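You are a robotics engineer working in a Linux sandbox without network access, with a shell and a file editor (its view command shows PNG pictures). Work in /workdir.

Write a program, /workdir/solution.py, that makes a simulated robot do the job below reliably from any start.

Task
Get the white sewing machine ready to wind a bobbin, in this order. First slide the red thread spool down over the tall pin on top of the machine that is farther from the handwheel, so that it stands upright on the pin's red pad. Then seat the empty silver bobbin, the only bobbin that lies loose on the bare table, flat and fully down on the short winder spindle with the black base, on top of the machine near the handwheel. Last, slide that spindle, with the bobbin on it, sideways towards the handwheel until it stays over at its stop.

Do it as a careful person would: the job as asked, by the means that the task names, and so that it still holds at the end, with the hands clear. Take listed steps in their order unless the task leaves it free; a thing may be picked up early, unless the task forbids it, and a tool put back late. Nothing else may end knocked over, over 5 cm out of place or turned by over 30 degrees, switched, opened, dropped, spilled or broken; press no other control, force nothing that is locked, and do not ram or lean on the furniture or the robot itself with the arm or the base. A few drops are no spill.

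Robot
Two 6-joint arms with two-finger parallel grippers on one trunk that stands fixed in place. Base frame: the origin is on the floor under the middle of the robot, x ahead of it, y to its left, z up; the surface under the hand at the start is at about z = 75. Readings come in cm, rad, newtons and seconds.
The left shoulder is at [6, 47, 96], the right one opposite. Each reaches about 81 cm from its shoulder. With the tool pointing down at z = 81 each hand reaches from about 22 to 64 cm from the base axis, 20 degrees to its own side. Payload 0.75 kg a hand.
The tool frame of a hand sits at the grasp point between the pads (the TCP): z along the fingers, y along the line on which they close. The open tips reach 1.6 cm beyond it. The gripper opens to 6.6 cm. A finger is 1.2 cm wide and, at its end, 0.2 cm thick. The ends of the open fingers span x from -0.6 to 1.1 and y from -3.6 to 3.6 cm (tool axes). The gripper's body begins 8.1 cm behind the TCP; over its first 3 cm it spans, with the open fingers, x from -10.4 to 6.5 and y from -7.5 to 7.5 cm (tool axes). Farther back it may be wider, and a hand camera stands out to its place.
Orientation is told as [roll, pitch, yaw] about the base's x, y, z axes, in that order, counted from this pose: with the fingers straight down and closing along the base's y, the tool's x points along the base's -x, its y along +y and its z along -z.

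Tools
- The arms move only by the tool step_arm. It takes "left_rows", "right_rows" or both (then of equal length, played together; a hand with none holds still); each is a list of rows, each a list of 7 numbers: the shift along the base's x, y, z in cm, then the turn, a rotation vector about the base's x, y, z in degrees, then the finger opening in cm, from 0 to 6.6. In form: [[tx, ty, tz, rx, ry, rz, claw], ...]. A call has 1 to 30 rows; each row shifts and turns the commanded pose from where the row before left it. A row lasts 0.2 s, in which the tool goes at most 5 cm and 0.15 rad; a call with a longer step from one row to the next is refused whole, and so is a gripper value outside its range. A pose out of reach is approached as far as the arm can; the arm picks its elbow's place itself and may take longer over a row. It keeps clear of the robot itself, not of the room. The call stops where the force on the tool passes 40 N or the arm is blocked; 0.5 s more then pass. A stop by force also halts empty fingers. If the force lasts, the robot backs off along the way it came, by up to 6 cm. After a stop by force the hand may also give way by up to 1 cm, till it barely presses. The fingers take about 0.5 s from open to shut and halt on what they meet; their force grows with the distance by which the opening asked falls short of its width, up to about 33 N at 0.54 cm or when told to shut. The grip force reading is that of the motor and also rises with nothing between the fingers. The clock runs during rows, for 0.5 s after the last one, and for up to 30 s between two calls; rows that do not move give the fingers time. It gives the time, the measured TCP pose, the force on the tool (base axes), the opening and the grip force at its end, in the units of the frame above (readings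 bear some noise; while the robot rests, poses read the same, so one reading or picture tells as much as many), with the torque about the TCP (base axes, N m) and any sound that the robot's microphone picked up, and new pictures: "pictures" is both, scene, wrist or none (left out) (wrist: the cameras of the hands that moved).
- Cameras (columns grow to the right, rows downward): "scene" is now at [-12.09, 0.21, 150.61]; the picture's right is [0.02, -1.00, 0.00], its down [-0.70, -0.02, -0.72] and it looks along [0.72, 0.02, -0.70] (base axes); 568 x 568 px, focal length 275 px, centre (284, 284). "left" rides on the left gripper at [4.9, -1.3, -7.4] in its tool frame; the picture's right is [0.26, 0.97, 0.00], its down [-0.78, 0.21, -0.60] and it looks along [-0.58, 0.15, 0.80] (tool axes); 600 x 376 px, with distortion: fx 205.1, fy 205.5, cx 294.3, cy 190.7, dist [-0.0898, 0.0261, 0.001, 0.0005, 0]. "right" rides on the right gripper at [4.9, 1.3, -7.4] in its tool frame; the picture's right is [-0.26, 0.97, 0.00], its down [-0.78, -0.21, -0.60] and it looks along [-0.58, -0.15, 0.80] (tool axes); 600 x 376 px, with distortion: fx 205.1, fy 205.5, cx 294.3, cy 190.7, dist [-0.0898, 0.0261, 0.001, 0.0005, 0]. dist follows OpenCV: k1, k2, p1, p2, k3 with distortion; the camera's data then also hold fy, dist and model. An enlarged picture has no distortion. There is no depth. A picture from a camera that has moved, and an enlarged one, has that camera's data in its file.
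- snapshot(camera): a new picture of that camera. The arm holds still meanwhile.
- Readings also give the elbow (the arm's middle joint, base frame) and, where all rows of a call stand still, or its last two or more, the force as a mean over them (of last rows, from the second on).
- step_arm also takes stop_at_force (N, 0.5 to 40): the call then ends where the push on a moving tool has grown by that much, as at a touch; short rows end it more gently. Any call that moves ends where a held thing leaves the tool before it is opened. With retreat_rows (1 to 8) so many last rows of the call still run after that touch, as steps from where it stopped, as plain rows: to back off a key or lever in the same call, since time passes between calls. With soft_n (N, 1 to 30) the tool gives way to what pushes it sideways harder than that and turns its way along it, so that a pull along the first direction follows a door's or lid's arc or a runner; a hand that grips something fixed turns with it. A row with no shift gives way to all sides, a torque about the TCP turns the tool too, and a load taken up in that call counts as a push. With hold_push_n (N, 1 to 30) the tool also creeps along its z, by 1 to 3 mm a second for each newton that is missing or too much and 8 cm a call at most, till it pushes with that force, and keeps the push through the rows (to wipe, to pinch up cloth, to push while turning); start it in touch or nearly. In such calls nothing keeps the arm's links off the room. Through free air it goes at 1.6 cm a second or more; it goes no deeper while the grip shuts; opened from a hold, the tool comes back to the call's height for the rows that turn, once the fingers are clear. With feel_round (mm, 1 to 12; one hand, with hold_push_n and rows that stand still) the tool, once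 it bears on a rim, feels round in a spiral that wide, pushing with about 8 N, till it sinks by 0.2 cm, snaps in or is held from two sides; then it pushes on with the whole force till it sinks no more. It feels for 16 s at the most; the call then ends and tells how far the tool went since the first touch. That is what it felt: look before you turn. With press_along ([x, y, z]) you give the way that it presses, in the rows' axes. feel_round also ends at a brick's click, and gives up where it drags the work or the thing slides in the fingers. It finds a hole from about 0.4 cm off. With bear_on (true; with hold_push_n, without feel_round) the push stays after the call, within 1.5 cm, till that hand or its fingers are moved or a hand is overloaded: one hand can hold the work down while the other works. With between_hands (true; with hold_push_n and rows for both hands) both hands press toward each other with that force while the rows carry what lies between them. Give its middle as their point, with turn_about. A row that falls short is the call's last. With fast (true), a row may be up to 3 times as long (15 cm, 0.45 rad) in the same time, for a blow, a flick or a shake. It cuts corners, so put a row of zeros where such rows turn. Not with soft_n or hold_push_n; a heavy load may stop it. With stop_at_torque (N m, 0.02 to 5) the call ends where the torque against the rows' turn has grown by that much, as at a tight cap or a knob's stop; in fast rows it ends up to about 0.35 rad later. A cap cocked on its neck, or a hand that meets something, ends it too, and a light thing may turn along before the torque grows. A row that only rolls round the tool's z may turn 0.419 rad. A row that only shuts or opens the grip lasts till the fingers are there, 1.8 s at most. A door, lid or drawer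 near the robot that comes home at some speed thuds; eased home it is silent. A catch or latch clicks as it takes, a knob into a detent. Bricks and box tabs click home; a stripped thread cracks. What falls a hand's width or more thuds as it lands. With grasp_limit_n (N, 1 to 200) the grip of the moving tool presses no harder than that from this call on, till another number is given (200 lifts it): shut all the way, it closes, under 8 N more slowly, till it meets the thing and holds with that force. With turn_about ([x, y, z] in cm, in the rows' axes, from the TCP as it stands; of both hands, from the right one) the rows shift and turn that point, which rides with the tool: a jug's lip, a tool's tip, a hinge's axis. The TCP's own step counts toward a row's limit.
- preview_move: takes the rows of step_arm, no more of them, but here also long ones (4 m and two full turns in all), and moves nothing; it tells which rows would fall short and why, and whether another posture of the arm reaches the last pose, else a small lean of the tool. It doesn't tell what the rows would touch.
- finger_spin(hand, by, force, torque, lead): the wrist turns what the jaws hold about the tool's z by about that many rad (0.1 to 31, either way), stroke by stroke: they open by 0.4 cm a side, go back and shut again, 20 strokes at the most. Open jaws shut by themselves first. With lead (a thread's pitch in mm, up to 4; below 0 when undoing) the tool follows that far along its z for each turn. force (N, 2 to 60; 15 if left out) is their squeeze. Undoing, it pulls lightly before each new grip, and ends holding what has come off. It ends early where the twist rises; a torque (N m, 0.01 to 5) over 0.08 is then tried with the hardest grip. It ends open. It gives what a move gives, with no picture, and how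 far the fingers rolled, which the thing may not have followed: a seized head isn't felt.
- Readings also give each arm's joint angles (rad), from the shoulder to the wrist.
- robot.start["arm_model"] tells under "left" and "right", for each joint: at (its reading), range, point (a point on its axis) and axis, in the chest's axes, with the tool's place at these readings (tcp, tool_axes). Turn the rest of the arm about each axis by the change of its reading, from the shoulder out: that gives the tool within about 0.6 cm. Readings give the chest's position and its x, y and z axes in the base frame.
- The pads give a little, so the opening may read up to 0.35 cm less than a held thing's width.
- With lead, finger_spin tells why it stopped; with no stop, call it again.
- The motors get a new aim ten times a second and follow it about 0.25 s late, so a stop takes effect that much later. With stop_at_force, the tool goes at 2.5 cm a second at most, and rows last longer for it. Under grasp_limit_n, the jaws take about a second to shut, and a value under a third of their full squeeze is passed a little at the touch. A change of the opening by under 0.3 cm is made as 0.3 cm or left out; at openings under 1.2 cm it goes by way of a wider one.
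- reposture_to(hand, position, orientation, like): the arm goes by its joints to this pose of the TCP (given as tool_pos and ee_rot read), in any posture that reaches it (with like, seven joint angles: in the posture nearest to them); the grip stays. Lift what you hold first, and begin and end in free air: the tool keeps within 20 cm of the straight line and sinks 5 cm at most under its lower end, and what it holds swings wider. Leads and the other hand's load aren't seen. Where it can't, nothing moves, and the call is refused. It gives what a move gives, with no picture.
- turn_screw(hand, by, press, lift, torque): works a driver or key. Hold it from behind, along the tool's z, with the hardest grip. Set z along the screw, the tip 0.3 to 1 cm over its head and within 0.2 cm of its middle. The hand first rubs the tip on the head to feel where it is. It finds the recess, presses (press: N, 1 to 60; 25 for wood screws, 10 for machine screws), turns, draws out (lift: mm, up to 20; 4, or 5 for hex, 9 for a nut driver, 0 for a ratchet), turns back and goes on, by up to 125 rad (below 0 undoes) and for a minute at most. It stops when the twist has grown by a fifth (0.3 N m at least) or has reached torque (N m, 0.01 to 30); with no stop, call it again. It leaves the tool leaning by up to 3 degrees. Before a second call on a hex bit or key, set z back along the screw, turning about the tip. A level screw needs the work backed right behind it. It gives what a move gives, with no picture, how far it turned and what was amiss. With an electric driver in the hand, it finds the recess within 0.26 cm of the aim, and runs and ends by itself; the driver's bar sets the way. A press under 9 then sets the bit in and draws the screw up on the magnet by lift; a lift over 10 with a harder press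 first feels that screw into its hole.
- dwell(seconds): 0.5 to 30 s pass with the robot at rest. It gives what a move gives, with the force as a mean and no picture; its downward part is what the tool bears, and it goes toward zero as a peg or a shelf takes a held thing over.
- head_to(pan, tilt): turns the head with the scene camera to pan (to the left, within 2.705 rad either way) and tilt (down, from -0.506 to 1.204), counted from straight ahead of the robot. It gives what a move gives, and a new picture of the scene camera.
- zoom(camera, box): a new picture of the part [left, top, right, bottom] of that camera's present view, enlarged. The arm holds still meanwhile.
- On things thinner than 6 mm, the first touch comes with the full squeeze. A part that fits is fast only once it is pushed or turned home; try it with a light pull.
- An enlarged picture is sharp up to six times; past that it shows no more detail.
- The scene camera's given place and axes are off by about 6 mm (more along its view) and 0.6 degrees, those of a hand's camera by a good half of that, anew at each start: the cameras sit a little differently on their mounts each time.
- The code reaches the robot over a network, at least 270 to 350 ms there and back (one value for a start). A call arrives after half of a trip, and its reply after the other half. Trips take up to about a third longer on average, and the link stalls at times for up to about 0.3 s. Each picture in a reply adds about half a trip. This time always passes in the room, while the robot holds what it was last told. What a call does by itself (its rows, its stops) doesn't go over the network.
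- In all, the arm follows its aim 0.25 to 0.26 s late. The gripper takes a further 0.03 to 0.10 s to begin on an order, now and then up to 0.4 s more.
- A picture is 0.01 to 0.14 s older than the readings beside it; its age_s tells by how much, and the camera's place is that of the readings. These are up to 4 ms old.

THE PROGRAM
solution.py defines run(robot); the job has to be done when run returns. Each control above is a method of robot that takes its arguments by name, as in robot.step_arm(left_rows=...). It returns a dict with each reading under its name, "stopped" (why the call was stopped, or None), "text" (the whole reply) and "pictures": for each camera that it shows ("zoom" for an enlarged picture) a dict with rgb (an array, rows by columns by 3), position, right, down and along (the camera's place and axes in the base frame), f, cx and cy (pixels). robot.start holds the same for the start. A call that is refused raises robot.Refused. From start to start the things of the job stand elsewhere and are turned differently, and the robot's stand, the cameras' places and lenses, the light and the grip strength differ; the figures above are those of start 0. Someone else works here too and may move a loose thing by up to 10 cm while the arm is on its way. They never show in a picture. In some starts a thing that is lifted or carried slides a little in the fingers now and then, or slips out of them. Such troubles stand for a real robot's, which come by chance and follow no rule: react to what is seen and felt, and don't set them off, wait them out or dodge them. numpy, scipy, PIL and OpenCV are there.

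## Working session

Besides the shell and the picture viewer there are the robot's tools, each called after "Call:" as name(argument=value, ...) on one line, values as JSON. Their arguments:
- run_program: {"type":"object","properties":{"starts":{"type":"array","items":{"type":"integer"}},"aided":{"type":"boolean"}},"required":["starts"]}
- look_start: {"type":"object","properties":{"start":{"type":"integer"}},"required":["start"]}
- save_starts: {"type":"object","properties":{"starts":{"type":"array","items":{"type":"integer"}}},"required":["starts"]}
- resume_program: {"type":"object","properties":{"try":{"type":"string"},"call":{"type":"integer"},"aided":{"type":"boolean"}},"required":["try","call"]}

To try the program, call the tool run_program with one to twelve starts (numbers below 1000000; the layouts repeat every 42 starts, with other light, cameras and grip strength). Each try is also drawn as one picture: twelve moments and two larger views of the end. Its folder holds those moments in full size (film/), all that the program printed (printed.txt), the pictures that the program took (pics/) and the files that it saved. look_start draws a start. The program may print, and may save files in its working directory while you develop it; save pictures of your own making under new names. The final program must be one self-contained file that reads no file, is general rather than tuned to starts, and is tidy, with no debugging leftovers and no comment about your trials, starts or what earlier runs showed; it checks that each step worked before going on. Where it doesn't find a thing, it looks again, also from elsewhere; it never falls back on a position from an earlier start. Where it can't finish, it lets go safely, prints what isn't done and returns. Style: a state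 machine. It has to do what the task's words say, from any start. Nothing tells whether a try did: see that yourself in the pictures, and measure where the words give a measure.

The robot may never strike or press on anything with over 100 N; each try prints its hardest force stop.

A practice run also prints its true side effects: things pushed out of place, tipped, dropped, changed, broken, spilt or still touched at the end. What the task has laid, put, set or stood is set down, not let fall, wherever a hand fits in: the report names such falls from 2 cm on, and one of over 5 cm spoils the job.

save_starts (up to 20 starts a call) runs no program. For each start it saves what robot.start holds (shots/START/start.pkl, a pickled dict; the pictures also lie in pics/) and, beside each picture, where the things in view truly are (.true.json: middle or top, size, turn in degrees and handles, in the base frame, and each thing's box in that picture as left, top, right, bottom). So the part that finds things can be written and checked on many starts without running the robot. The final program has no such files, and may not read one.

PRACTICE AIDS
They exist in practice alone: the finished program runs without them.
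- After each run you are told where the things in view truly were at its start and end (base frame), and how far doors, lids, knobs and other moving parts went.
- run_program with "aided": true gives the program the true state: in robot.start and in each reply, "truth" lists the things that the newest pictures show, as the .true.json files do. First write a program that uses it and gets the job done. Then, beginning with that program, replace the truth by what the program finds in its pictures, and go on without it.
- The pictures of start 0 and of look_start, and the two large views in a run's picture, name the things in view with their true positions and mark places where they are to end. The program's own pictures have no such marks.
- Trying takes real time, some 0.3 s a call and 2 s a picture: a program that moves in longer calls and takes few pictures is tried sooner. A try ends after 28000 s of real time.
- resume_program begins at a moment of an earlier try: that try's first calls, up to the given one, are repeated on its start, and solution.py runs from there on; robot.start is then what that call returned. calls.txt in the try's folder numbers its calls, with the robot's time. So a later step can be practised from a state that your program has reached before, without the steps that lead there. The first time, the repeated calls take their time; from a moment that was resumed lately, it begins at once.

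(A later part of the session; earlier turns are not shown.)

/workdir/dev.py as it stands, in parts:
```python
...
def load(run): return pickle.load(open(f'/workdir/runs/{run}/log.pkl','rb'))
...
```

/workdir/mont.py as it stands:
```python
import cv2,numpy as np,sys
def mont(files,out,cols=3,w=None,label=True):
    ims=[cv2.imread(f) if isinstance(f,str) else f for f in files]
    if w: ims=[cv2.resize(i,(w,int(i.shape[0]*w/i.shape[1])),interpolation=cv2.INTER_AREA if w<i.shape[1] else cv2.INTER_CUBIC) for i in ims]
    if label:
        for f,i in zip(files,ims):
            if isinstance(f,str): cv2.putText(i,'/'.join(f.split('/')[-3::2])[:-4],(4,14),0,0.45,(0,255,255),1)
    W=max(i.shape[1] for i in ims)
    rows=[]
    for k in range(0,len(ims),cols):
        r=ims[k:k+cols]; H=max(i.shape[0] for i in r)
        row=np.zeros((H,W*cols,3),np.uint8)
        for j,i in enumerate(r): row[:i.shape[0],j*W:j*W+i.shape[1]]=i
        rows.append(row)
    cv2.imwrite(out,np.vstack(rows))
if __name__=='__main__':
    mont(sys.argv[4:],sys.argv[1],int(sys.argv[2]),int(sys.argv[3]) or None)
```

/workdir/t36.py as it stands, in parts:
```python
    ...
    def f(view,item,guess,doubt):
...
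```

Call:
run_program(starts=[532,533,534,535,536,537,538,539,540,541,542,543])

```text
start 532: the program ran to its end; ended at 280 s after 153 calls; force stops 0; side effects: none; picture: runs/050_start532/film.png
truly, at the start (base frame, cm): thread spool middle [57.3, -13.2, 77.4], turned -176.0 degrees; left spool pin top [51.8, -40.2, 104.6], turned -135.0 degrees; empty bobbin middle [26.9, -40.7, 75.6], turned -96.0 degrees; winder bobbin seat top [44.5, -45.0, 104.9], turned -135.0 degrees; bobbin winder middle [44.5, -45.0, 104.6], slid to 0.0 (shut 0.0, open 0.8); winder spindle middle [44.5, -45.0, 105.3], turned to -0.0 degrees (shut 0.0, open 360.0); length dial middle [41.4, -40.4, 99.3], turned to 110.0 degrees (shut 0.0, open 220.0); carrying handle middle [51.0, -33.3, 105.0], turned to -0.0 degrees (shut 0.0, open 90.0); handwheel middle [39.8, -49.7, 99.0], turned to -0.0 degrees (shut 0.0, open 360.0); pattern dial middle [40.6, -39.6, 90.0], turned to 0.0 degrees (shut 0.0, open 280.0); reverse lever middle [40.7, -39.7, 85.3], slid to -0.0 (shut 0.0, open 1.1); sewing machine middle [53.0, -34.6, 92.4], turned -135.0 degrees
truly, at the end (base frame, cm): thread spool middle [51.9, -40.2, 107.0], turned 138.0 degrees; left spool pin top [51.8, -40.2, 104.6], turned -135.0 degrees; empty bobbin middle [43.9, -45.6, 105.5], turned 35.0 degrees; winder bobbin seat top [43.9, -45.6, 104.9], turned -135.0 degrees; bobbin winder middle [43.9, -45.6, 104.6], slid to 0.8 (shut 0.0, open 0.8); winder spindle middle [43.9, -45.6, 105.3], turned to -0.2 degrees (shut 0.0, open 360.0); handwheel middle [39.8, -49.7, 99.0], turned to -0.6 degrees (shut 0.0, open 360.0); length dial middle [41.4, -40.4, 99.3], turned to 110.0 degrees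 (shut 0.0, open 220.0); carrying handle middle [51.0, -33.3, 105.0], turned to -0.0 degrees (shut 0.0, open 90.0); pattern dial middle [40.6, -39.6, 90.0], turned to 0.0 degrees (shut 0.0, open 280.0); reverse lever middle [40.7, -39.7, 85.2], slid to -0.0 (shut 0.0, open 1.1); sewing machine middle [53.0, -34.6, 92.4], turned -135.0 degrees; power switch middle [38.3, -47.3, 79.7], turned to -12.0 degrees (shut -12.0, open 12.0); sewing machine cord middle [45.3, -60.8, 80.3]
truly, parts that move: bobbin winder slides from 0 (shut) to 8 (open) mm: 0 at the start, 0 to 8 on the way, 8 at the end; winder spindle turns from 0 (shut) to 360 (open) degrees: -0 at the start, -0.5 to 10.8 on the way, -0.2 at the end; length dial turns from 0 (shut) to 220 (open) degrees: 110 at the start, 110 to 110 on the way, 110 at the end; carrying handle turns from 0 (shut) to 90 (open) degrees: -0 at the start, -0 to -0 on the way, -0 at the end; handwheel turns from 0 (shut) to 360 (open) degrees: -0 at the start, -0.6 to -0 on the way, -0.6 at the end; pattern dial turns from 0 (shut) to 280 (open) degrees: 0 at the start, 0 to 0 on the way, 0 at the end; reverse lever slides from 0 (shut) to 11 (open) mm: -0 at the start, -0 to -0 on the way, -0 at the end; needle bar carrier slides from -3 (shut) to 3 (open) mm: 0 at the start, 0 to 0 on the way, 0 at the end
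The machine is ready to wind a bobbin.

start 533: the program ran to its end; ended at 305 s after 163 calls; force stops 0; side effects: none; picture: runs/050_start533/film.png
truly, at the start (base frame, cm): thread spool middle [52.9, 41.9, 77.4], turned 123.0 degrees; left spool pin top [55.1, 8.2, 104.6], turned -90.0 degrees; empty bobbin middle [46.5, -11.1, 75.6], turned 71.0 degrees; winder bobbin seat top [53.3, -0.4, 104.9], turned -90.0 degrees; tension dial middle [50.3, 26.4, 99.0], turned to 60.0 degrees (shut 0.0, open 160.0); carrying handle middle [49.6, 12.5, 105.0], turned to -0.0 degrees (shut 0.0, open 90.0); tailors chalk middle [38.3, -45.0, 75.3], turned -90.0 degrees; thread spool middle [46.0, 46.0, 77.4], turned -90.0 degrees
truly, at the end (base frame, cm): thread spool middle [55.0, 8.2, 107.0], turned -165.0 degrees; left spool pin top [55.1, 8.2, 104.6], turned -90.0 degrees; empty bobbin middle [53.3, -1.2, 105.5], turned 43.0 degrees; winder bobbin seat top [53.3, -1.2, 104.9], turned -90.0 degrees; bobbin winder middle [53.3, -1.2, 104.6], slid to 0.8 (shut 0.0, open 0.8); tension dial middle [50.3, 26.4, 99.0], turned to 60.0 degrees (shut 0.0, open 160.0)
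truly, parts that move: tension dial turns from 0 (shut) to 160 (open) degrees: 60 at the start, 60 to 60 on the way, 60 at the end; carrying handle turns from 0 (shut) to 90 (open) degrees: -0 at the start, -0 to -0 on the way, -0 at the end; bobbin winder slides from 0 (shut) to 8 (open) mm: 0 at the start, 0 to 8 on the way, 8 at the end; take-up lever slides from -50 (shut) to 30 (open) mm: -0 at the start, -0.1 to -0 on the way, -0.1 at the end; needle threader lever slides from 0 (shut) to 22 (open) mm: -0 at the start, -0 to -0 on the way, -0 at the end; needle bar carrier slides from -3 (shut) to 3 (open) mm: 0 at the start, 0 to 0 on the way, 0 at the end; presser bar slides from -2 (shut) to 11 (open) mm: 6.4 at the start, 6.4 to 6.4 on the way, 6.4 at the end; needle bar slides from -17 (shut) to 17 (open) mm: 6.3 at the start, 6.3 to 6.3 on the way, 6.3 at the end
grasp: the bobbin isn't where it was
The machine is ready to wind a bobbin.

start 534: the program ran to its end; ended at 283 s after 153 calls; force stops 0; side effects: none; picture: runs/050_start534/film.png
truly, at the start (base frame, cm): thread spool middle [46.1, 34.6, 77.4], turned 98.0 degrees; left spool pin top [60.1, 3.2, 104.6], turned -90.0 degrees; empty bobbin middle [42.8, -22.6, 75.6], turned -160.0 degrees; winder bobbin seat top [58.3, -5.4, 104.9], turned -90.0 degrees; tailors chalk middle [43.3, -50.0, 75.3], turned -90.0 degrees; thread spool middle [51.0, 41.0, 77.4], turned -90.0 degrees; lint brush middle [35.0, 65.1, 75.3], turned -90.0 degrees
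truly, at the end (base frame, cm): thread spool middle [60.2, 3.2, 107.0], turned 14.0 degrees; left spool pin top [60.1, 3.2, 104.6], turned -90.0 degrees; empty bobbin middle [58.3, -6.2, 105.5], turned 131.0 degrees; winder bobbin seat top [58.3, -6.2, 104.9], turned -90.0 degrees; bobbin winder middle [58.3, -6.2, 104.6], slid to 0.8 (shut 0.0, open 0.8)
truly, parts that move: bobbin winder slides from 0 (shut) to 8 (open) mm: 0 at the start, 0 to 8 on the way, 8 at the end; needle threader lever slides from 0 (shut) to 22 (open) mm: -0 at the start, -0 to -0 on the way, -0 at the end; needle bar carrier slides from -3 (shut) to 3 (open) mm: 0 at the start, 0 to 0 on the way, 0 at the end; needle bar slides from -17 (shut) to 17 (open) mm: 6.3 at the start, 6.2 to 6.3 on the way, 6.2 at the end; feed dogs slides from -4 (shut) to 4 (open) mm: -0 at the start, -0 to -0 on the way, -0 at the end; presser bar slides from -2 (shut) to 11 (open) mm: 6.4 at the start, 6.4 to 6.4 on the way, 6.4 at the end; carrying handle turns from 0 (shut) to 90 (open) degrees: -0 at the start, -0 to -0 on the way, -0 at the end; pattern dial turns from 0 (shut) to 280 (open) degrees: 0 at the start, 0 to 0 on the way, 0 at the end
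The machine is ready to wind a bobbin.

start 535: the program ran to its end; ended at 290 s after 163 calls; force stops 0; side effects: none; picture: runs/050_start535/film.png
truly, at the start (base frame, cm): thread spool middle [31.3, 46.1, 77.4], turned -171.0 degrees; left spool pin top [50.1, 13.2, 104.6], turned -90.0 degrees; empty bobbin middle [30.6, -7.3, 75.6], turned -2.0 degrees; winder bobbin seat top [48.3, 4.6, 104.9], turned -90.0 degrees; carrying handle middle [44.6, 17.5, 105.0], turned to -0.0 degrees (shut 0.0, open 90.0); thread spool middle [41.0, 51.0, 77.4], turned -90.0 degrees; tailors chalk middle [33.3, -40.0, 75.3], turned -90.0 degrees; extension table middle [47.0, 29.5, 79.9], turned -90.0 degrees
truly, at the end (base frame, cm): thread spool middle [50.2, 13.3, 107.0], turned 81.0 degrees; left spool pin top [50.1, 13.2, 104.6], turned -90.0 degrees; empty bobbin middle [48.3, 3.8, 105.5], turned 69.0 degrees; winder bobbin seat top [48.3, 3.8, 104.9], turned -90.0 degrees; bobbin winder middle [48.3, 3.8, 104.6], slid to 0.8 (shut 0.0, open 0.8); carrying handle middle [44.6, 17.5, 105.0], turned to -0.0 degrees (shut 0.0, open 90.0); thread spool middle [41.0, 51.0, 77.4], turned -90.0 degrees
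truly, parts that move: carrying handle turns from 0 (shut) to 90 (open) degrees: -0 at the start, -0 to -0 on the way, -0 at the end; bobbin winder slides from 0 (shut) to 8 (open) mm: 0 at the start, 0 to 8 on the way, 8 at the end; needle bar slides from -17 (shut) to 17 (open) mm: 6.3 at the start, 6.3 to 6.3 on the way, 6.3 at the end; presser bar slides from -2 (shut) to 11 (open) mm: 6.4 at the start, 6.4 to 6.4 on the way, 6.4 at the end; pattern dial turns from 0 (shut) to 280 (open) degrees: 0 at the start, 0 to 0 on the way, 0 at the end; reverse lever slides from 0 (shut) to 11 (open) mm: -0 at the start, -0 to -0 on the way, -0 at the end; length dial turns from 0 (shut) to 220 (open) degrees: 110 at the start, 110 to 110 on the way, 110 at the end; handwheel turns from 0 (shut) to 360 (open) degrees: -0 at the start, -0.8 to -0 on the way, -0.8 at the end
The machine is ready to wind a bobbin.

start 536: the program ran to its end; ended at 317 s after 172 calls; force stops 0; side effects: none; picture: runs/050_start536/film.png
truly, at the start (base frame, cm): thread spool middle [34.3, 43.5, 77.4], turned 42.0 degrees; left spool pin top [50.1, 13.2, 104.6], turned -90.0 degrees; empty bobbin middle [38.5, -4.9, 75.6], turned 80.0 degrees; winder bobbin seat top [48.3, 4.6, 104.9], turned -90.0 degrees; tension dial middle [45.3, 31.4, 99.0], turned to 60.0 degrees (shut 0.0, open 160.0); carrying handle middle [44.6, 17.5, 105.0], turned to -0.0 degrees (shut 0.0, open 90.0); thread spool middle [41.0, 51.0, 77.4], turned -90.0 degrees; hemmer foot middle [46.5, 28.9, 83.3], turned -98.0 degrees; tailors chalk middle [33.3, -40.0, 75.3], turned -90.0 degrees; extension table middle [47.0, 29.5, 79.9], turned -90.0 degrees
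truly, at the end (base frame, cm): thread spool middle [50.2, 13.2, 107.0], turned 116.0 degrees; left spool pin top [50.1, 13.2, 104.6], turned -90.0 degrees; empty bobbin middle [48.3, 3.8, 105.5], turned 48.0 degrees; winder bobbin seat top [48.3, 3.8, 104.9], turned -90.0 degrees; bobbin winder middle [48.3, 3.8, 104.6], slid to 0.8 (shut 0.0, open 0.8); tension dial middle [45.3, 31.4, 99.0], turned to 60.0 degrees (shut 0.0, open 160.0); carrying handle middle [44.6, 17.5, 105.0], turned to -0.0 degrees (shut 0.0, open 90.0); thread spool middle [41.0, 51.0, 77.4], turned -90.0 degrees
truly, parts that move: tension dial turns from 0 (shut) to 160 (open) degrees: 60 at the start, 60 to 60 on the way, 60 at the end; carrying handle turns from 0 (shut) to 90 (open) degrees: -0 at the start, -0 to -0 on the way, -0 at the end; bobbin winder slides from 0 (shut) to 8 (open) mm: 0 at the start, 0 to 8 on the way, 8 at the end; needle bar slides from -17 (shut) to 17 (open) mm: 6.3 at the start, 6.3 to 6.3 on the way, 6.3 at the end; presser bar slides from -2 (shut) to 11 (open) mm: 6.4 at the start, 6.4 to 6.4 on the way, 6.4 at the end; feed dogs slides from -4 (shut) to 4 (open) mm: -0 at the start, -0 to -0 on the way, -0 at the end; length dial turns from 0 (shut) to 220 (open) degrees: 110 at the start, 110 to 110 on the way, 110 at the end; handwheel turns from 0 (shut) to 360 (open) degrees: -0 at the start, -0.8 to -0 on the way, -0.8 at the end
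The machine is ready to wind a bobbin.

start 537: the program ran to its end; ended at 309 s after 164 calls; force stops 0; side effects: none; picture: runs/050_start537/film.png
truly, at the start (base frame, cm): thread spool middle [29.0, 19.1, 77.4], turned 90.0 degrees; left spool pin top [45.1, -1.8, 104.6], turned -90.0 degrees; empty bobbin middle [36.1, -25.5, 75.6], turned -137.0 degrees; winder bobbin seat top [43.3, -10.4, 104.9], turned -90.0 degrees; handwheel middle [43.3, -17.1, 99.0], turned to -0.0 degrees (shut 0.0, open 360.0); tension dial middle [40.3, 16.4, 99.0], turned to 60.0 degrees (shut 0.0, open 160.0); thread spool middle [36.0, 36.0, 77.4], turned -90.0 degrees; tailors chalk middle [28.3, -55.0, 75.3], turned -90.0 degrees; length dial middle [37.9, -9.3, 99.3], turned to 110.0 degrees (shut 0.0, open 220.0); stubby screwdriver middle [28.0, 60.0, 76.6], turned -90.0 degrees; button middle [44.0, -45.5, 75.2], turned -30.0 degrees; lint brush middle [20.0, 60.1, 75.3], turned -90.0 degrees; button middle [46.5, -51.5, 75.2], turned -60.0 degrees
truly, at the end (base frame, cm): thread spool middle [45.0, -1.8, 107.0], turned 133.0 degrees; left spool pin top [45.1, -1.8, 104.6], turned -90.0 degrees; empty bobbin middle [43.3, -11.2, 105.5], turned -160.0 degrees; winder bobbin seat top [43.3, -11.2, 104.9], turned -90.0 degrees; bobbin winder middle [43.3, -11.2, 104.6], slid to 0.8 (shut 0.0, open 0.8); tension dial middle [40.3, 16.4, 99.0], turned to 60.0 degrees (shut 0.0, open 160.0); handwheel middle [43.3, -17.1, 99.0], turned to -0.7 degrees (shut 0.0, open 360.0); stubby screwdriver middle [28.0, 60.0, 76.6], turned -90.0 degrees
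truly, parts that move: handwheel turns from 0 (shut) to 360 (open) degrees: -0 at the start, -0.7 to -0 on the way, -0.7 at the end; tension dial turns from 0 (shut) to 160 (open) degrees: 60 at the start, 60 to 60 on the way, 60 at the end; length dial turns from 0 (shut) to 220 (open) degrees: 110 at the start, 110 to 110 on the way, 110 at the end; bobbin winder slides from 0 (shut) to 8 (open) mm: 0 at the start, 0 to 8 on the way, 8 at the end; needle bar slides from -17 (shut) to 17 (open) mm: 6.3 at the start, 6.3 to 6.3 on the way, 6.3 at the end; presser bar slides from -2 (shut) to 11 (open) mm: 6.4 at the start, 6.4 to 6.4 on the way, 6.4 at the end; feed dogs slides from -4 (shut) to 4 (open) mm: -0 at the start, -0 to -0 on the way, -0 at the end; carrying handle turns from 0 (shut) to 90 (open) degrees: -0 at the start, -0 to -0 on the way, -0 at the end
grasp: the bobbin isn't where it was
The machine is ready to wind a bobbin.

start 538: the program ran to its end; ended at 318 s after 174 calls; force stops 0; side effects: none; picture: runs/050_start538/film.png
truly, at the start (base frame, cm): thread spool middle [29.6, 17.9, 77.4], turned -166.0 degrees; left spool pin top [45.1, -1.8, 104.6], turned -90.0 degrees; empty bobbin middle [29.7, -29.3, 75.6], turned -12.0 degrees; winder bobbin seat top [43.3, -10.4, 104.9], turned -90.0 degrees; tension dial middle [40.3, 16.4, 99.0], turned to 60.0 degrees (shut 0.0, open 160.0); handwheel middle [43.3, -17.1, 99.0], turned to -0.0 degrees (shut 0.0, open 360.0); take-up lever middle [39.6, 13.9, 98.6], slid to -0.0 (shut -5.0, open 3.0); thread spool middle [36.0, 36.0, 77.4], turned -90.0 degrees; tailors chalk middle [28.3, -55.0, 75.3], turned -90.0 degrees; length dial middle [37.9, -9.3,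 99.3], turned to 110.0 degrees (shut 0.0, open 220.0); stubby screwdriver middle [28.0, 60.0, 76.6], turned -90.0 degrees; button middle [44.0, -45.5, 75.2], turned -30.0 degrees; lint brush middle [20.0, 60.1, 75.3], turned -90.0 degrees; button middle [46.5, -51.5, 75.2], turned -60.0 degrees
truly, at the end (base frame, cm): thread spool middle [45.2, -1.7, 107.0], turned -139.0 degrees; left spool pin top [45.1, -1.8, 104.6], turned -90.0 degrees; empty bobbin middle [43.3, -11.2, 105.5], turned -91.0 degrees; winder bobbin seat top [43.3, -11.2, 104.9], turned -90.0 degrees; bobbin winder middle [43.3, -11.2, 104.6], slid to 0.8 (shut 0.0, open 0.8); tension dial middle [40.3, 16.4, 99.0], turned to 60.0 degrees (shut 0.0, open 160.0); handwheel middle [43.3, -17.1, 99.0], turned to -0.6 degrees (shut 0.0, open 360.0); take-up lever middle [39.6, 13.9, 98.6], slid to -0.01 (shut -5.0, open 3.0); tailors chalk middle [28.3, -55.0, 75.3], turned -90.0 degrees; stubby screwdriver middle [28.0, 60.0, 76.6], turned -90.0 degrees; winder spindle middle [43.3, -11.2, 105.3], turned to -0.9 degrees (shut 0.0, open 360.0)
truly, parts that move: tension dial turns from 0 (shut) to 160 (open) degrees: 60 at the start, 60 to 60 on the way, 60 at the end; handwheel turns from 0 (shut) to 360 (open) degrees: -0 at the start, -0.6 to -0 on the way, -0.6 at the end; take-up lever slides from -50 (shut) to 30 (open) mm: -0 at the start, -0.1 to -0 on the way, -0.1 at the end; length dial turns from 0 (shut) to 220 (open) degrees: 110 at the start, 110 to 110 on the way, 110 at the end; bobbin winder slides from 0 (shut) to 8 (open) mm: 0 at the start, 0 to 8 on the way, 8 at the end; needle bar slides from -17 (shut) to 17 (open) mm: 6.3 at the start, 6.3 to 6.3 on the way, 6.3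 at the end; presser bar slides from -2 (shut) to 11 (open) mm: 6.4 at the start, 6.4 to 6.4 on the way, 6.4 at the end; feed dogs slides from -4 (shut) to 4 (open) mm: -0 at the start, -0 to -0 on the way, -0 at the end
grasp: the bobbin isn't where it was
The machine is ready to wind a bobbin.

start 539: the program ran to its end; ended at 304 s after 180 calls; force stops 0; side effects: none; picture: runs/050_start539/film.png
truly, at the start (base frame, cm): thread spool middle [33.1, 26.3, 77.4], turned 58.0 degrees; left spool pin top [50.1, -6.8, 104.6], turned -90.0 degrees; empty bobbin middle [37.4, -30.0, 75.6], turned -10.0 degrees; winder bobbin seat top [48.3, -15.4, 104.9], turned -90.0 degrees; handwheel middle [48.3, -22.1, 99.0], turned to -0.0 degrees (shut 0.0, open 360.0); length dial middle [42.9, -14.3, 99.3], turned to 110.0 degrees (shut 0.0, open 220.0); stubby screwdriver middle [33.0, 55.0, 76.6], turned -90.0 degrees; lint brush middle [25.0, 55.1, 75.3], turned -90.0 degrees; tension dial middle [45.3, 11.4, 99.0], turned to 60.0 degrees (shut 0.0, open 160.0); tailors chalk middle [33.3, -60.0, 75.3], turned -90.0 degrees; pattern dial middle [41.7, -14.3, 90.0], turned to 0.0 degrees (shut 0.0, open 280.0); thread spool middle [41.0, 31.0, 77.4], turned -90.0 degrees
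truly, at the end (base frame, cm): thread spool middle [50.2, -6.9, 107.0], turned -52.0 degrees; left spool pin top [50.1, -6.8, 104.6], turned -90.0 degrees; empty bobbin middle [48.3, -16.2, 105.5], turned -65.0 degrees; winder bobbin seat top [48.3, -16.2, 104.9], turned -90.0 degrees; bobbin winder middle [48.3, -16.2, 104.6], slid to 0.8 (shut 0.0, open 0.8); handwheel middle [48.3, -22.1, 99.0], turned to -0.9 degrees (shut 0.0, open 360.0); winder spindle middle [48.3, -16.2, 105.3], turned to 2.0 degrees (shut 0.0, open 360.0); length dial middle [42.9, -14.3, 99.3], turned to 110.0 degrees (shut 0.0, open 220.0); stubby screwdriver middle [33.0, 55.0, 76.6], turned -90.0 degrees
truly, parts that move: handwheel turns from 0 (shut) to 360 (open) degrees: -0 at the start, -0.9 to -0 on the way, -0.9 at the end; length dial turns from 0 (shut) to 220 (open) degrees: 110 at the start, 110 to 110 on the way, 110 at the end; tension dial turns from 0 (shut) to 160 (open) degrees: 60 at the start, 60 to 60 on the way, 60 at the end; pattern dial turns from 0 (shut) to 280 (open) degrees: 0 at the start, 0 to 0 on the way, 0 at the end; bobbin winder slides from 0 (shut) to 8 (open) mm: 0 at the start, 0 to 8 on the way, 8 at the end; winder spindle turns from 0 (shut) to 360 (open) degrees: -0 at the start, -6.5 to 2.9 on the way, 2 at the end; needle bar slides from -17 (shut) to 17 (open) mm: 6.3 at the start, 6.1 to 6.3 on the way, 6.1 at the end; feed dogs slides from -4 (shut) to 4 (open) mm: -0 at the start, -0 to -0 on the way, -0 at the end
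The machine is ready to wind a bobbin.

start 540: the program ran to its end; ended at 292 s after 155 calls; force stops 0; side effects: none; picture: runs/050_start540/film.png
truly, at the start (base frame, cm): thread spool middle [20.7, 31.5, 77.4], turned 114.0 degrees; left spool pin top [45.1, 8.2, 104.6], turned -90.0 degrees; empty bobbin middle [33.4, -13.2, 75.6], turned 44.0 degrees; winder bobbin seat top [43.3, -0.4, 104.9], turned -90.0 degrees; tension dial middle [40.3, 26.4, 99.0], turned to 60.0 degrees (shut 0.0, open 160.0); take-up lever middle [39.6, 23.9, 98.6], slid to -0.0 (shut -5.0, open 3.0); carrying handle middle [39.6, 12.5, 105.0], turned to -0.0 degrees (shut 0.0, open 90.0); thread spool middle [36.0, 46.0, 77.4], turned -90.0 degrees; tailors chalk middle [28.3, -45.0, 75.3], turned -90.0 degrees; hemmer foot middle [41.5, 23.9, 83.3], turned -98.0 degrees; extension table middle [42.0, 24.5, 79.9], turned -90.0 degrees; button middle [46.5, -41.5, 75.2], turned -60.0 degrees; button middle [44.0, -35.5, 75.2], turned -30.0 degrees
truly, at the end (base frame, cm): thread spool middle [45.0, 8.2, 107.0], turned -125.0 degrees; left spool pin top [45.1, 8.2, 104.6], turned -90.0 degrees; empty bobbin middle [43.3, -1.2, 105.5], turned -37.0 degrees; winder bobbin seat top [43.3, -1.2, 104.9], turned -90.0 degrees; bobbin winder middle [43.3, -1.2, 104.6], slid to 0.8 (shut 0.0, open 0.8); tension dial middle [40.3, 26.4, 99.0], turned to 60.0 degrees (shut 0.0, open 160.0); take-up lever middle [39.6, 23.9, 98.6], slid to -0.01 (shut -5.0, open 3.0); carrying handle middle [39.6, 12.5, 105.0], turned to -0.0 degrees (shut 0.0, open 90.0); thread spool middle [36.0, 46.0, 77.4], turned -90.0 degrees
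truly, parts that move: tension dial turns from 0 (shut) to 160 (open) degrees: 60 at the start, 60 to 60 on the way, 60 at the end; take-up lever slides from -50 (shut) to 30 (open) mm: -0 at the start, -0.1 to -0 on the way, -0.1 at the end; carrying handle turns from 0 (shut) to 90 (open) degrees: -0 at the start, -0 to -0 on the way, -0 at the end; bobbin winder slides from 0 (shut) to 8 (open) mm: 0 at the start, 0 to 8 on the way, 8 at the end; needle bar slides from -17 (shut) to 17 (open) mm: 6.3 at the start, 6.3 to 6.3 on the way, 6.3 at the end; presser bar slides from -2 (shut) to 11 (open) mm: 6.4 at the start, 6.4 to 6.4 on the way, 6.4 at the end; feed dogs slides from -4 (shut) to 4 (open) mm: -0 at the start, -0 to -0 on the way, -0 at the end; length dial turns from 0 (shut) to 220 (open) degrees: 110 at the start, 110 to 110 on the way, 110 at the end
The machine is ready to wind a bobbin.

start 541: the program ran to its end; ended at 259 s after 141 calls; force stops 0; side effects: none; picture: runs/050_start541/film.png
truly, at the start (base frame, cm): thread spool middle [30.0, 20.9, 77.4], turned 86.0 degrees; left spool pin top [50.1, -6.8, 104.6], turned -90.0 degrees; empty bobbin middle [35.4, -27.3, 75.6], turned -127.0 degrees; winder bobbin seat top [48.3, -15.4, 104.9], turned -90.0 degrees; handwheel middle [48.3, -22.1, 99.0], turned to -0.0 degrees (shut 0.0, open 360.0); length dial middle [42.9, -14.3, 99.3], turned to 110.0 degrees (shut 0.0, open 220.0); stubby screwdriver middle [33.0, 55.0, 76.6], turned -90.0 degrees; lint brush middle [25.0, 55.1, 75.3], turned -90.0 degrees; tension dial middle [45.3, 11.4, 99.0], turned to 60.0 degrees (shut 0.0, open 160.0); tailors chalk middle [33.3, -60.0, 75.3], turned -90.0 degrees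; thread spool middle [41.0, 31.0, 77.4], turned -90.0 degrees; pattern dial middle [41.7, -14.3, 90.0], turned to 0.0 degrees (shut 0.0, open 280.0); take-up lever middle [44.6, 8.9, 98.6], slid to -0.0 (shut -5.0, open 3.0)
truly, at the end (base frame, cm): thread spool middle [50.1, -6.8, 107.0], turned 4.0 degrees; left spool pin top [50.1, -6.8, 104.6], turned -90.0 degrees; empty bobbin middle [48.3, -16.2, 105.5], turned 180.0 degrees; winder bobbin seat top [48.3, -16.2, 104.9], turned -90.0 degrees; bobbin winder middle [48.3, -16.2, 104.6], slid to 0.8 (shut 0.0, open 0.8); handwheel middle [48.3, -22.1, 99.0], turned to -0.5 degrees (shut 0.0, open 360.0); winder spindle middle [48.3, -16.2, 105.3], turned to 16.7 degrees (shut 0.0, open 360.0); length dial middle [42.9, -14.3, 99.3], turned to 110.0 degrees (shut 0.0, open 220.0); stubby screwdriver middle [33.0, 55.0, 76.6], turned -90.0 degrees
truly, parts that move: handwheel turns from 0 (shut) to 360 (open) degrees: -0 at the start, -0.5 to -0 on the way, -0.5 at the end; length dial turns from 0 (shut) to 220 (open) degrees: 110 at the start, 110 to 110 on the way, 110 at the end; tension dial turns from 0 (shut) to 160 (open) degrees: 60 at the start, 60 to 60 on the way, 60 at the end; pattern dial turns from 0 (shut) to 280 (open) degrees: 0 at the start, 0 to 0 on the way, 0 at the end; take-up lever slides from -50 (shut) to 30 (open) mm: -0 at the start, -0.1 to -0 on the way, -0.1 at the end; bobbin winder slides from 0 (shut) to 8 (open) mm: 0 at the start, 0 to 8 on the way, 8 at the end; winder spindle turns from 0 (shut) to 360 (open) degrees: -0 at the start, -0 to 17.4 on the way, 16.7 at the end; carrying handle turns from 0 (shut) to 90 (open) degrees: -0 at the start, -0 to -0 on the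 way, -0 at the end
The machine is ready to wind a bobbin.

start 542: the program ran to its end; ended at 345 s after 179 calls; force stops 0; side effects: none; picture: runs/050_start542/film.png
truly, at the start (base frame, cm): thread spool middle [47.5, 38.9, 77.4], turned -20.0 degrees; left spool pin top [50.1, 3.2, 104.6], turned -90.0 degrees; empty bobbin middle [38.6, -22.8, 75.6], turned -31.0 degrees; winder bobbin seat top [48.3, -5.4, 104.9], turned -90.0 degrees; tension dial middle [45.3, 21.4, 99.0], turned to 60.0 degrees (shut 0.0, open 160.0); take-up lever middle [44.6, 18.9, 98.6], slid to -0.0 (shut -5.0, open 3.0); thread spool middle [41.0, 41.0, 77.4], turned -90.0 degrees; tailors chalk middle [33.3, -50.0, 75.3], turned -90.0 degrees; handwheel middle [48.3, -12.1, 99.0], turned to -0.0 degrees (shut 0.0, open 360.0); carrying handle middle [44.6, 7.5, 105.0], turned to -0.0 degrees (shut 0.0, open 90.0); stubby screwdriver middle [33.0, 65.0, 76.6], turned -90.0 degrees; lint brush middle [25.0, 65.1, 75.3], turned -90.0 degrees
truly, at the end (base frame, cm): thread spool middle [50.1, 3.2, 107.0], turned 62.0 degrees; left spool pin top [50.1, 3.2, 104.6], turned -90.0 degrees; empty bobbin middle [48.3, -6.2, 105.5], turned -84.0 degrees; winder bobbin seat top [48.3, -6.2, 104.9], turned -90.0 degrees; bobbin winder middle [48.3, -6.2, 104.6], slid to 0.8 (shut 0.0, open 0.8); tension dial middle [45.3, 21.4, 99.0], turned to 60.0 degrees (shut 0.0, open 160.0); take-up lever middle [44.6, 18.9, 98.6], slid to -0.01 (shut -5.0, open 3.0)
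truly, parts that move: tension dial turns from 0 (shut) to 160 (open) degrees: 60 at the start, 60 to 60 on the way, 60 at the end; take-up lever slides from -50 (shut) to 30 (open) mm: -0 at the start, -0.1 to -0 on the way, -0.1 at the end; handwheel turns from 0 (shut) to 360 (open) degrees: -0 at the start, -0.6 to -0 on the way, -0.6 at the end; carrying handle turns from 0 (shut) to 90 (open) degrees: -0 at the start, -0 to -0 on the way, -0 at the end; bobbin winder slides from 0 (shut) to 8 (open) mm: 0 at the start, 0 to 8 on the way, 8 at the end; presser bar slides from -2 (shut) to 11 (open) mm: 6.4 at the start, 6.4 to 6.4 on the way, 6.4 at the end; needle bar slides from -17 (shut) to 17 (open) mm: 6.3 at the start, 6.3 to 6.3 on the way, 6.3 at the end; feed dogs slides from -4 (shut) to 4 (open) mm: -0 at the start, -0 to -0 on the way, -0 at the end
grasp: the bobbin isn't where it was
The machine is ready to wind a bobbin.

start 543: the program ran to its end; ended at 350 s after 183 calls; force stops 0; side effects: none; picture: runs/050_start543/film.png
truly, at the start (base frame, cm): thread spool middle [36.0, 35.8, 77.4], turned -72.0 degrees; left spool pin top [60.1, 13.2, 104.6], turned -90.0 degrees; empty bobbin middle [51.9, -10.6, 75.6], turned -90.0 degrees; winder bobbin seat top [58.3, 4.6, 104.9], turned -90.0 degrees; carrying handle middle [54.6, 17.5, 105.0], turned to -0.0 degrees (shut 0.0, open 90.0); tailors chalk middle [43.3, -40.0, 75.3], turned -90.0 degrees; thread spool middle [51.0, 51.0, 77.4], turned -90.0 degrees
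truly, at the end (base frame, cm): thread spool middle [60.2, 13.2, 107.0], turned 166.0 degrees; left spool pin top [60.1, 13.2, 104.6], turned -90.0 degrees; empty bobbin middle [58.3, 3.8, 105.5], turned 154.0 degrees; winder bobbin seat top [58.3, 3.8, 104.9], turned -90.0 degrees; bobbin winder middle [58.3, 3.8, 104.6], slid to 0.8 (shut 0.0, open 0.8); carrying handle middle [54.6, 17.5, 105.0], turned to -0.0 degrees (shut 0.0, open 90.0)
truly, parts that move: carrying handle turns from 0 (shut) to 90 (open) degrees: -0 at the start, -0 to -0 on the way, -0 at the end; tension dial turns from 0 (shut) to 160 (open) degrees: 60 at the start, 60 to 60 on the way, 60 at the end; bobbin winder slides from 0 (shut) to 8 (open) mm: 0 at the start, 0 to 8 on the way, 8 at the end; feed dogs slides from -4 (shut) to 4 (open) mm: -0 at the start, -0 to -0 on the way, -0 at the end; pattern dial turns from 0 (shut) to 280 (open) degrees: 0 at the start, 0 to 0 on the way, 0 at the end; reverse lever slides from 0 (shut) to 11 (open) mm: -0 at the start, -0 to -0 on the way, -0 at the end; length dial turns from 0 (shut) to 220 (open) degrees: 110 at the start, 110 to 110 on the way, 110 at the end; handwheel turns from 0 (shut) to 360 (open) degrees: -0 at the start, -0.5 to -0 on the way, -0.5 at the end
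The machine is ready to wind a bobbin.
```

```bash
cd /workdir; python3 mont.py view/a.png 4 340 $(for s in $(seq 532 543); do ls runs/050_start$s/pics/*_zoom.png | tail -1; done)
cat > t50.py <<'E'
import glob,json,numpy as np
from mont import mont
files=[]
for s in (533,537,538,542):
    H=[f for f in sorted(glob.glob(f'runs/050_start{s}/pics/*_zoom.json')) if json.load(open(f))['position'][2]>140]
    F=[json.load(open(f))['f'] for f in H]; top=max(F)
    looks=[H[i+1] for i in range(len(H)-1) if F[i]==top and F[i+1]!=top]
    files+=[f[:-4]+'png' for f in looks[-2:]]
mont(files,'view/b.png',4,340)
E
python3 t50.py; cmp solution.py exp/final_e.py && cmp solution.py runs/050_start543/solution.py && echo "solution.py is the tested file"; cat runs/050_*/printed.txt | sort | uniq -c
```

```text
solution.py is the tested file
     12 The machine is ready to wind a bobbin.
      4 grasp: the bobbin isn't where it was
```

View /workdir/view/a.png

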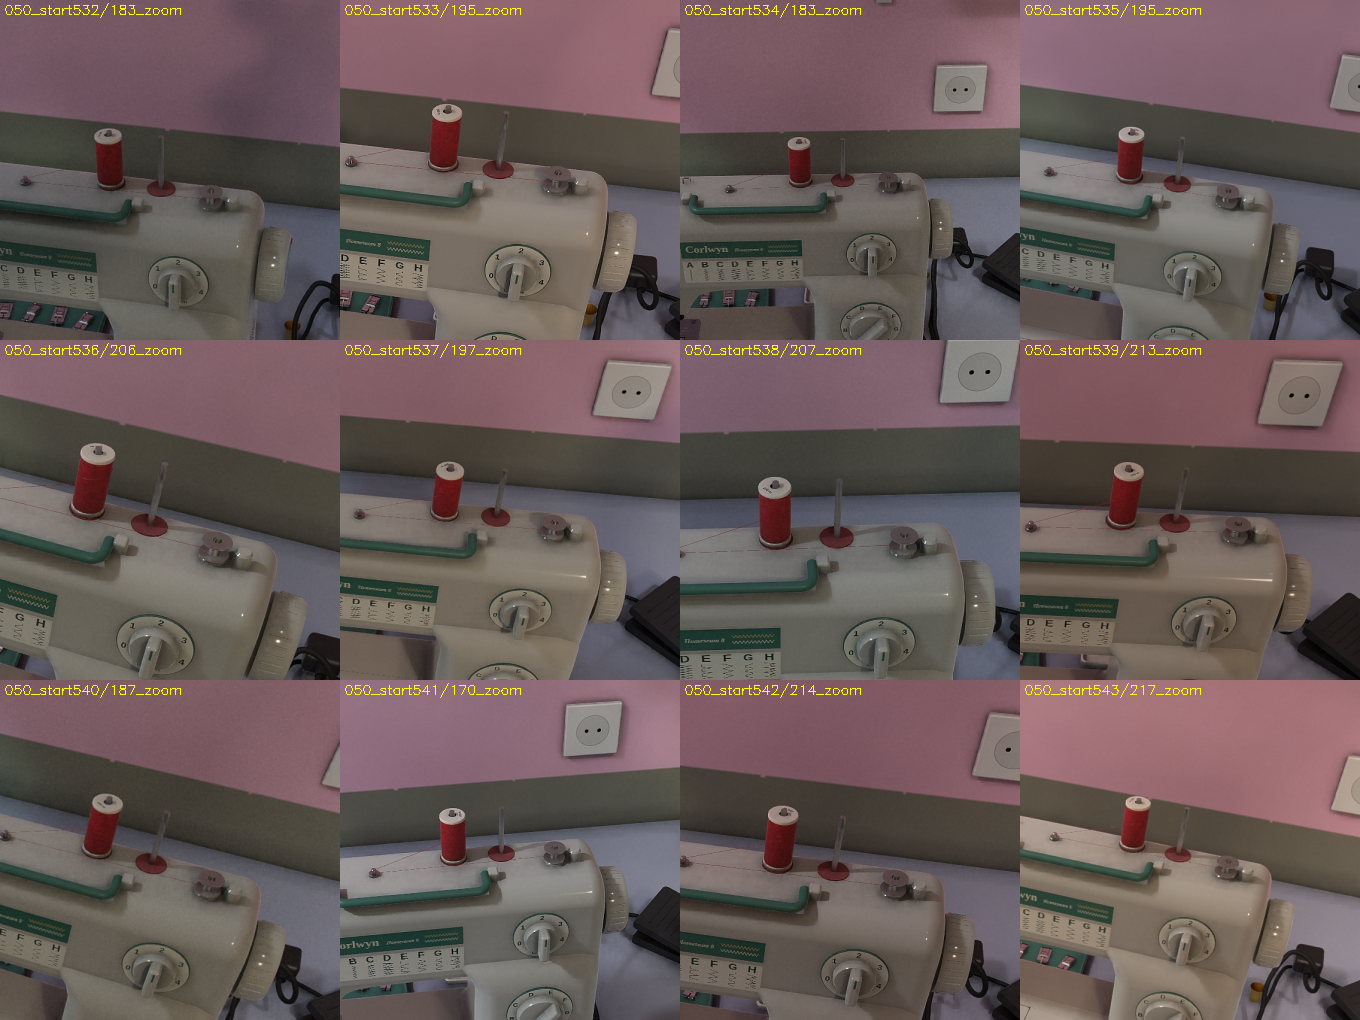

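View /workdir/view/b.png

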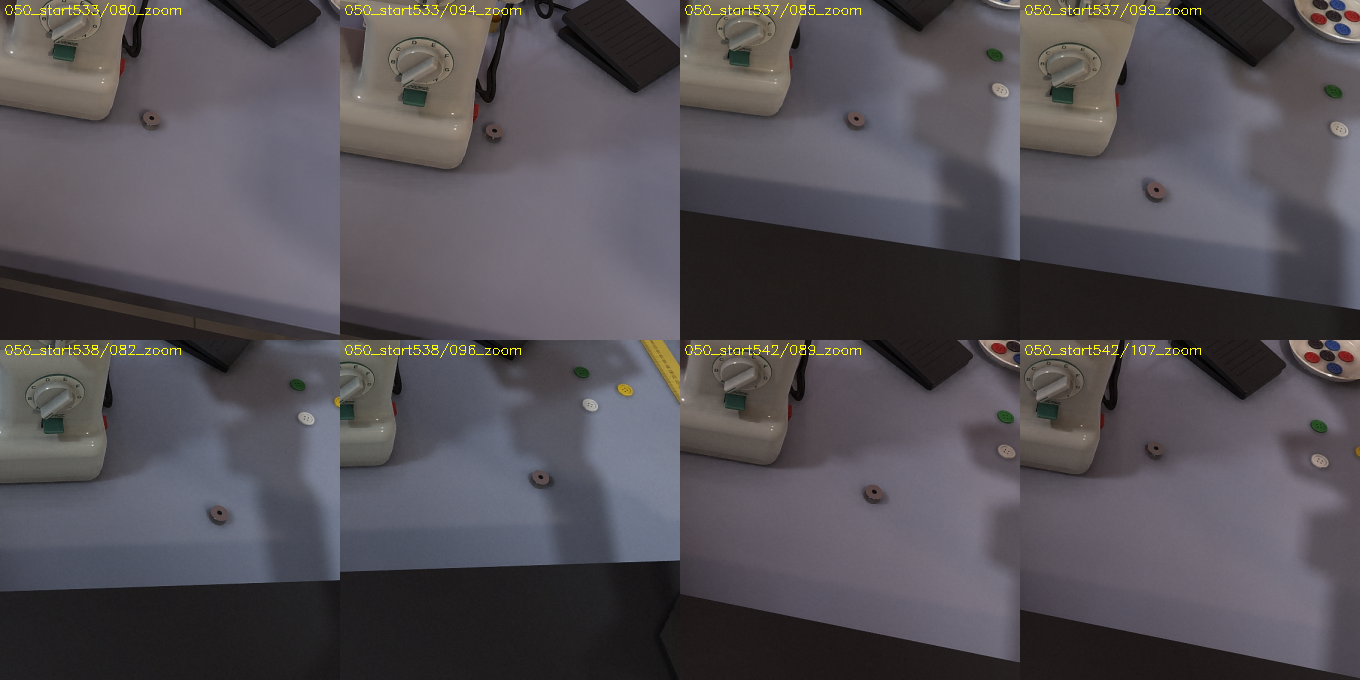

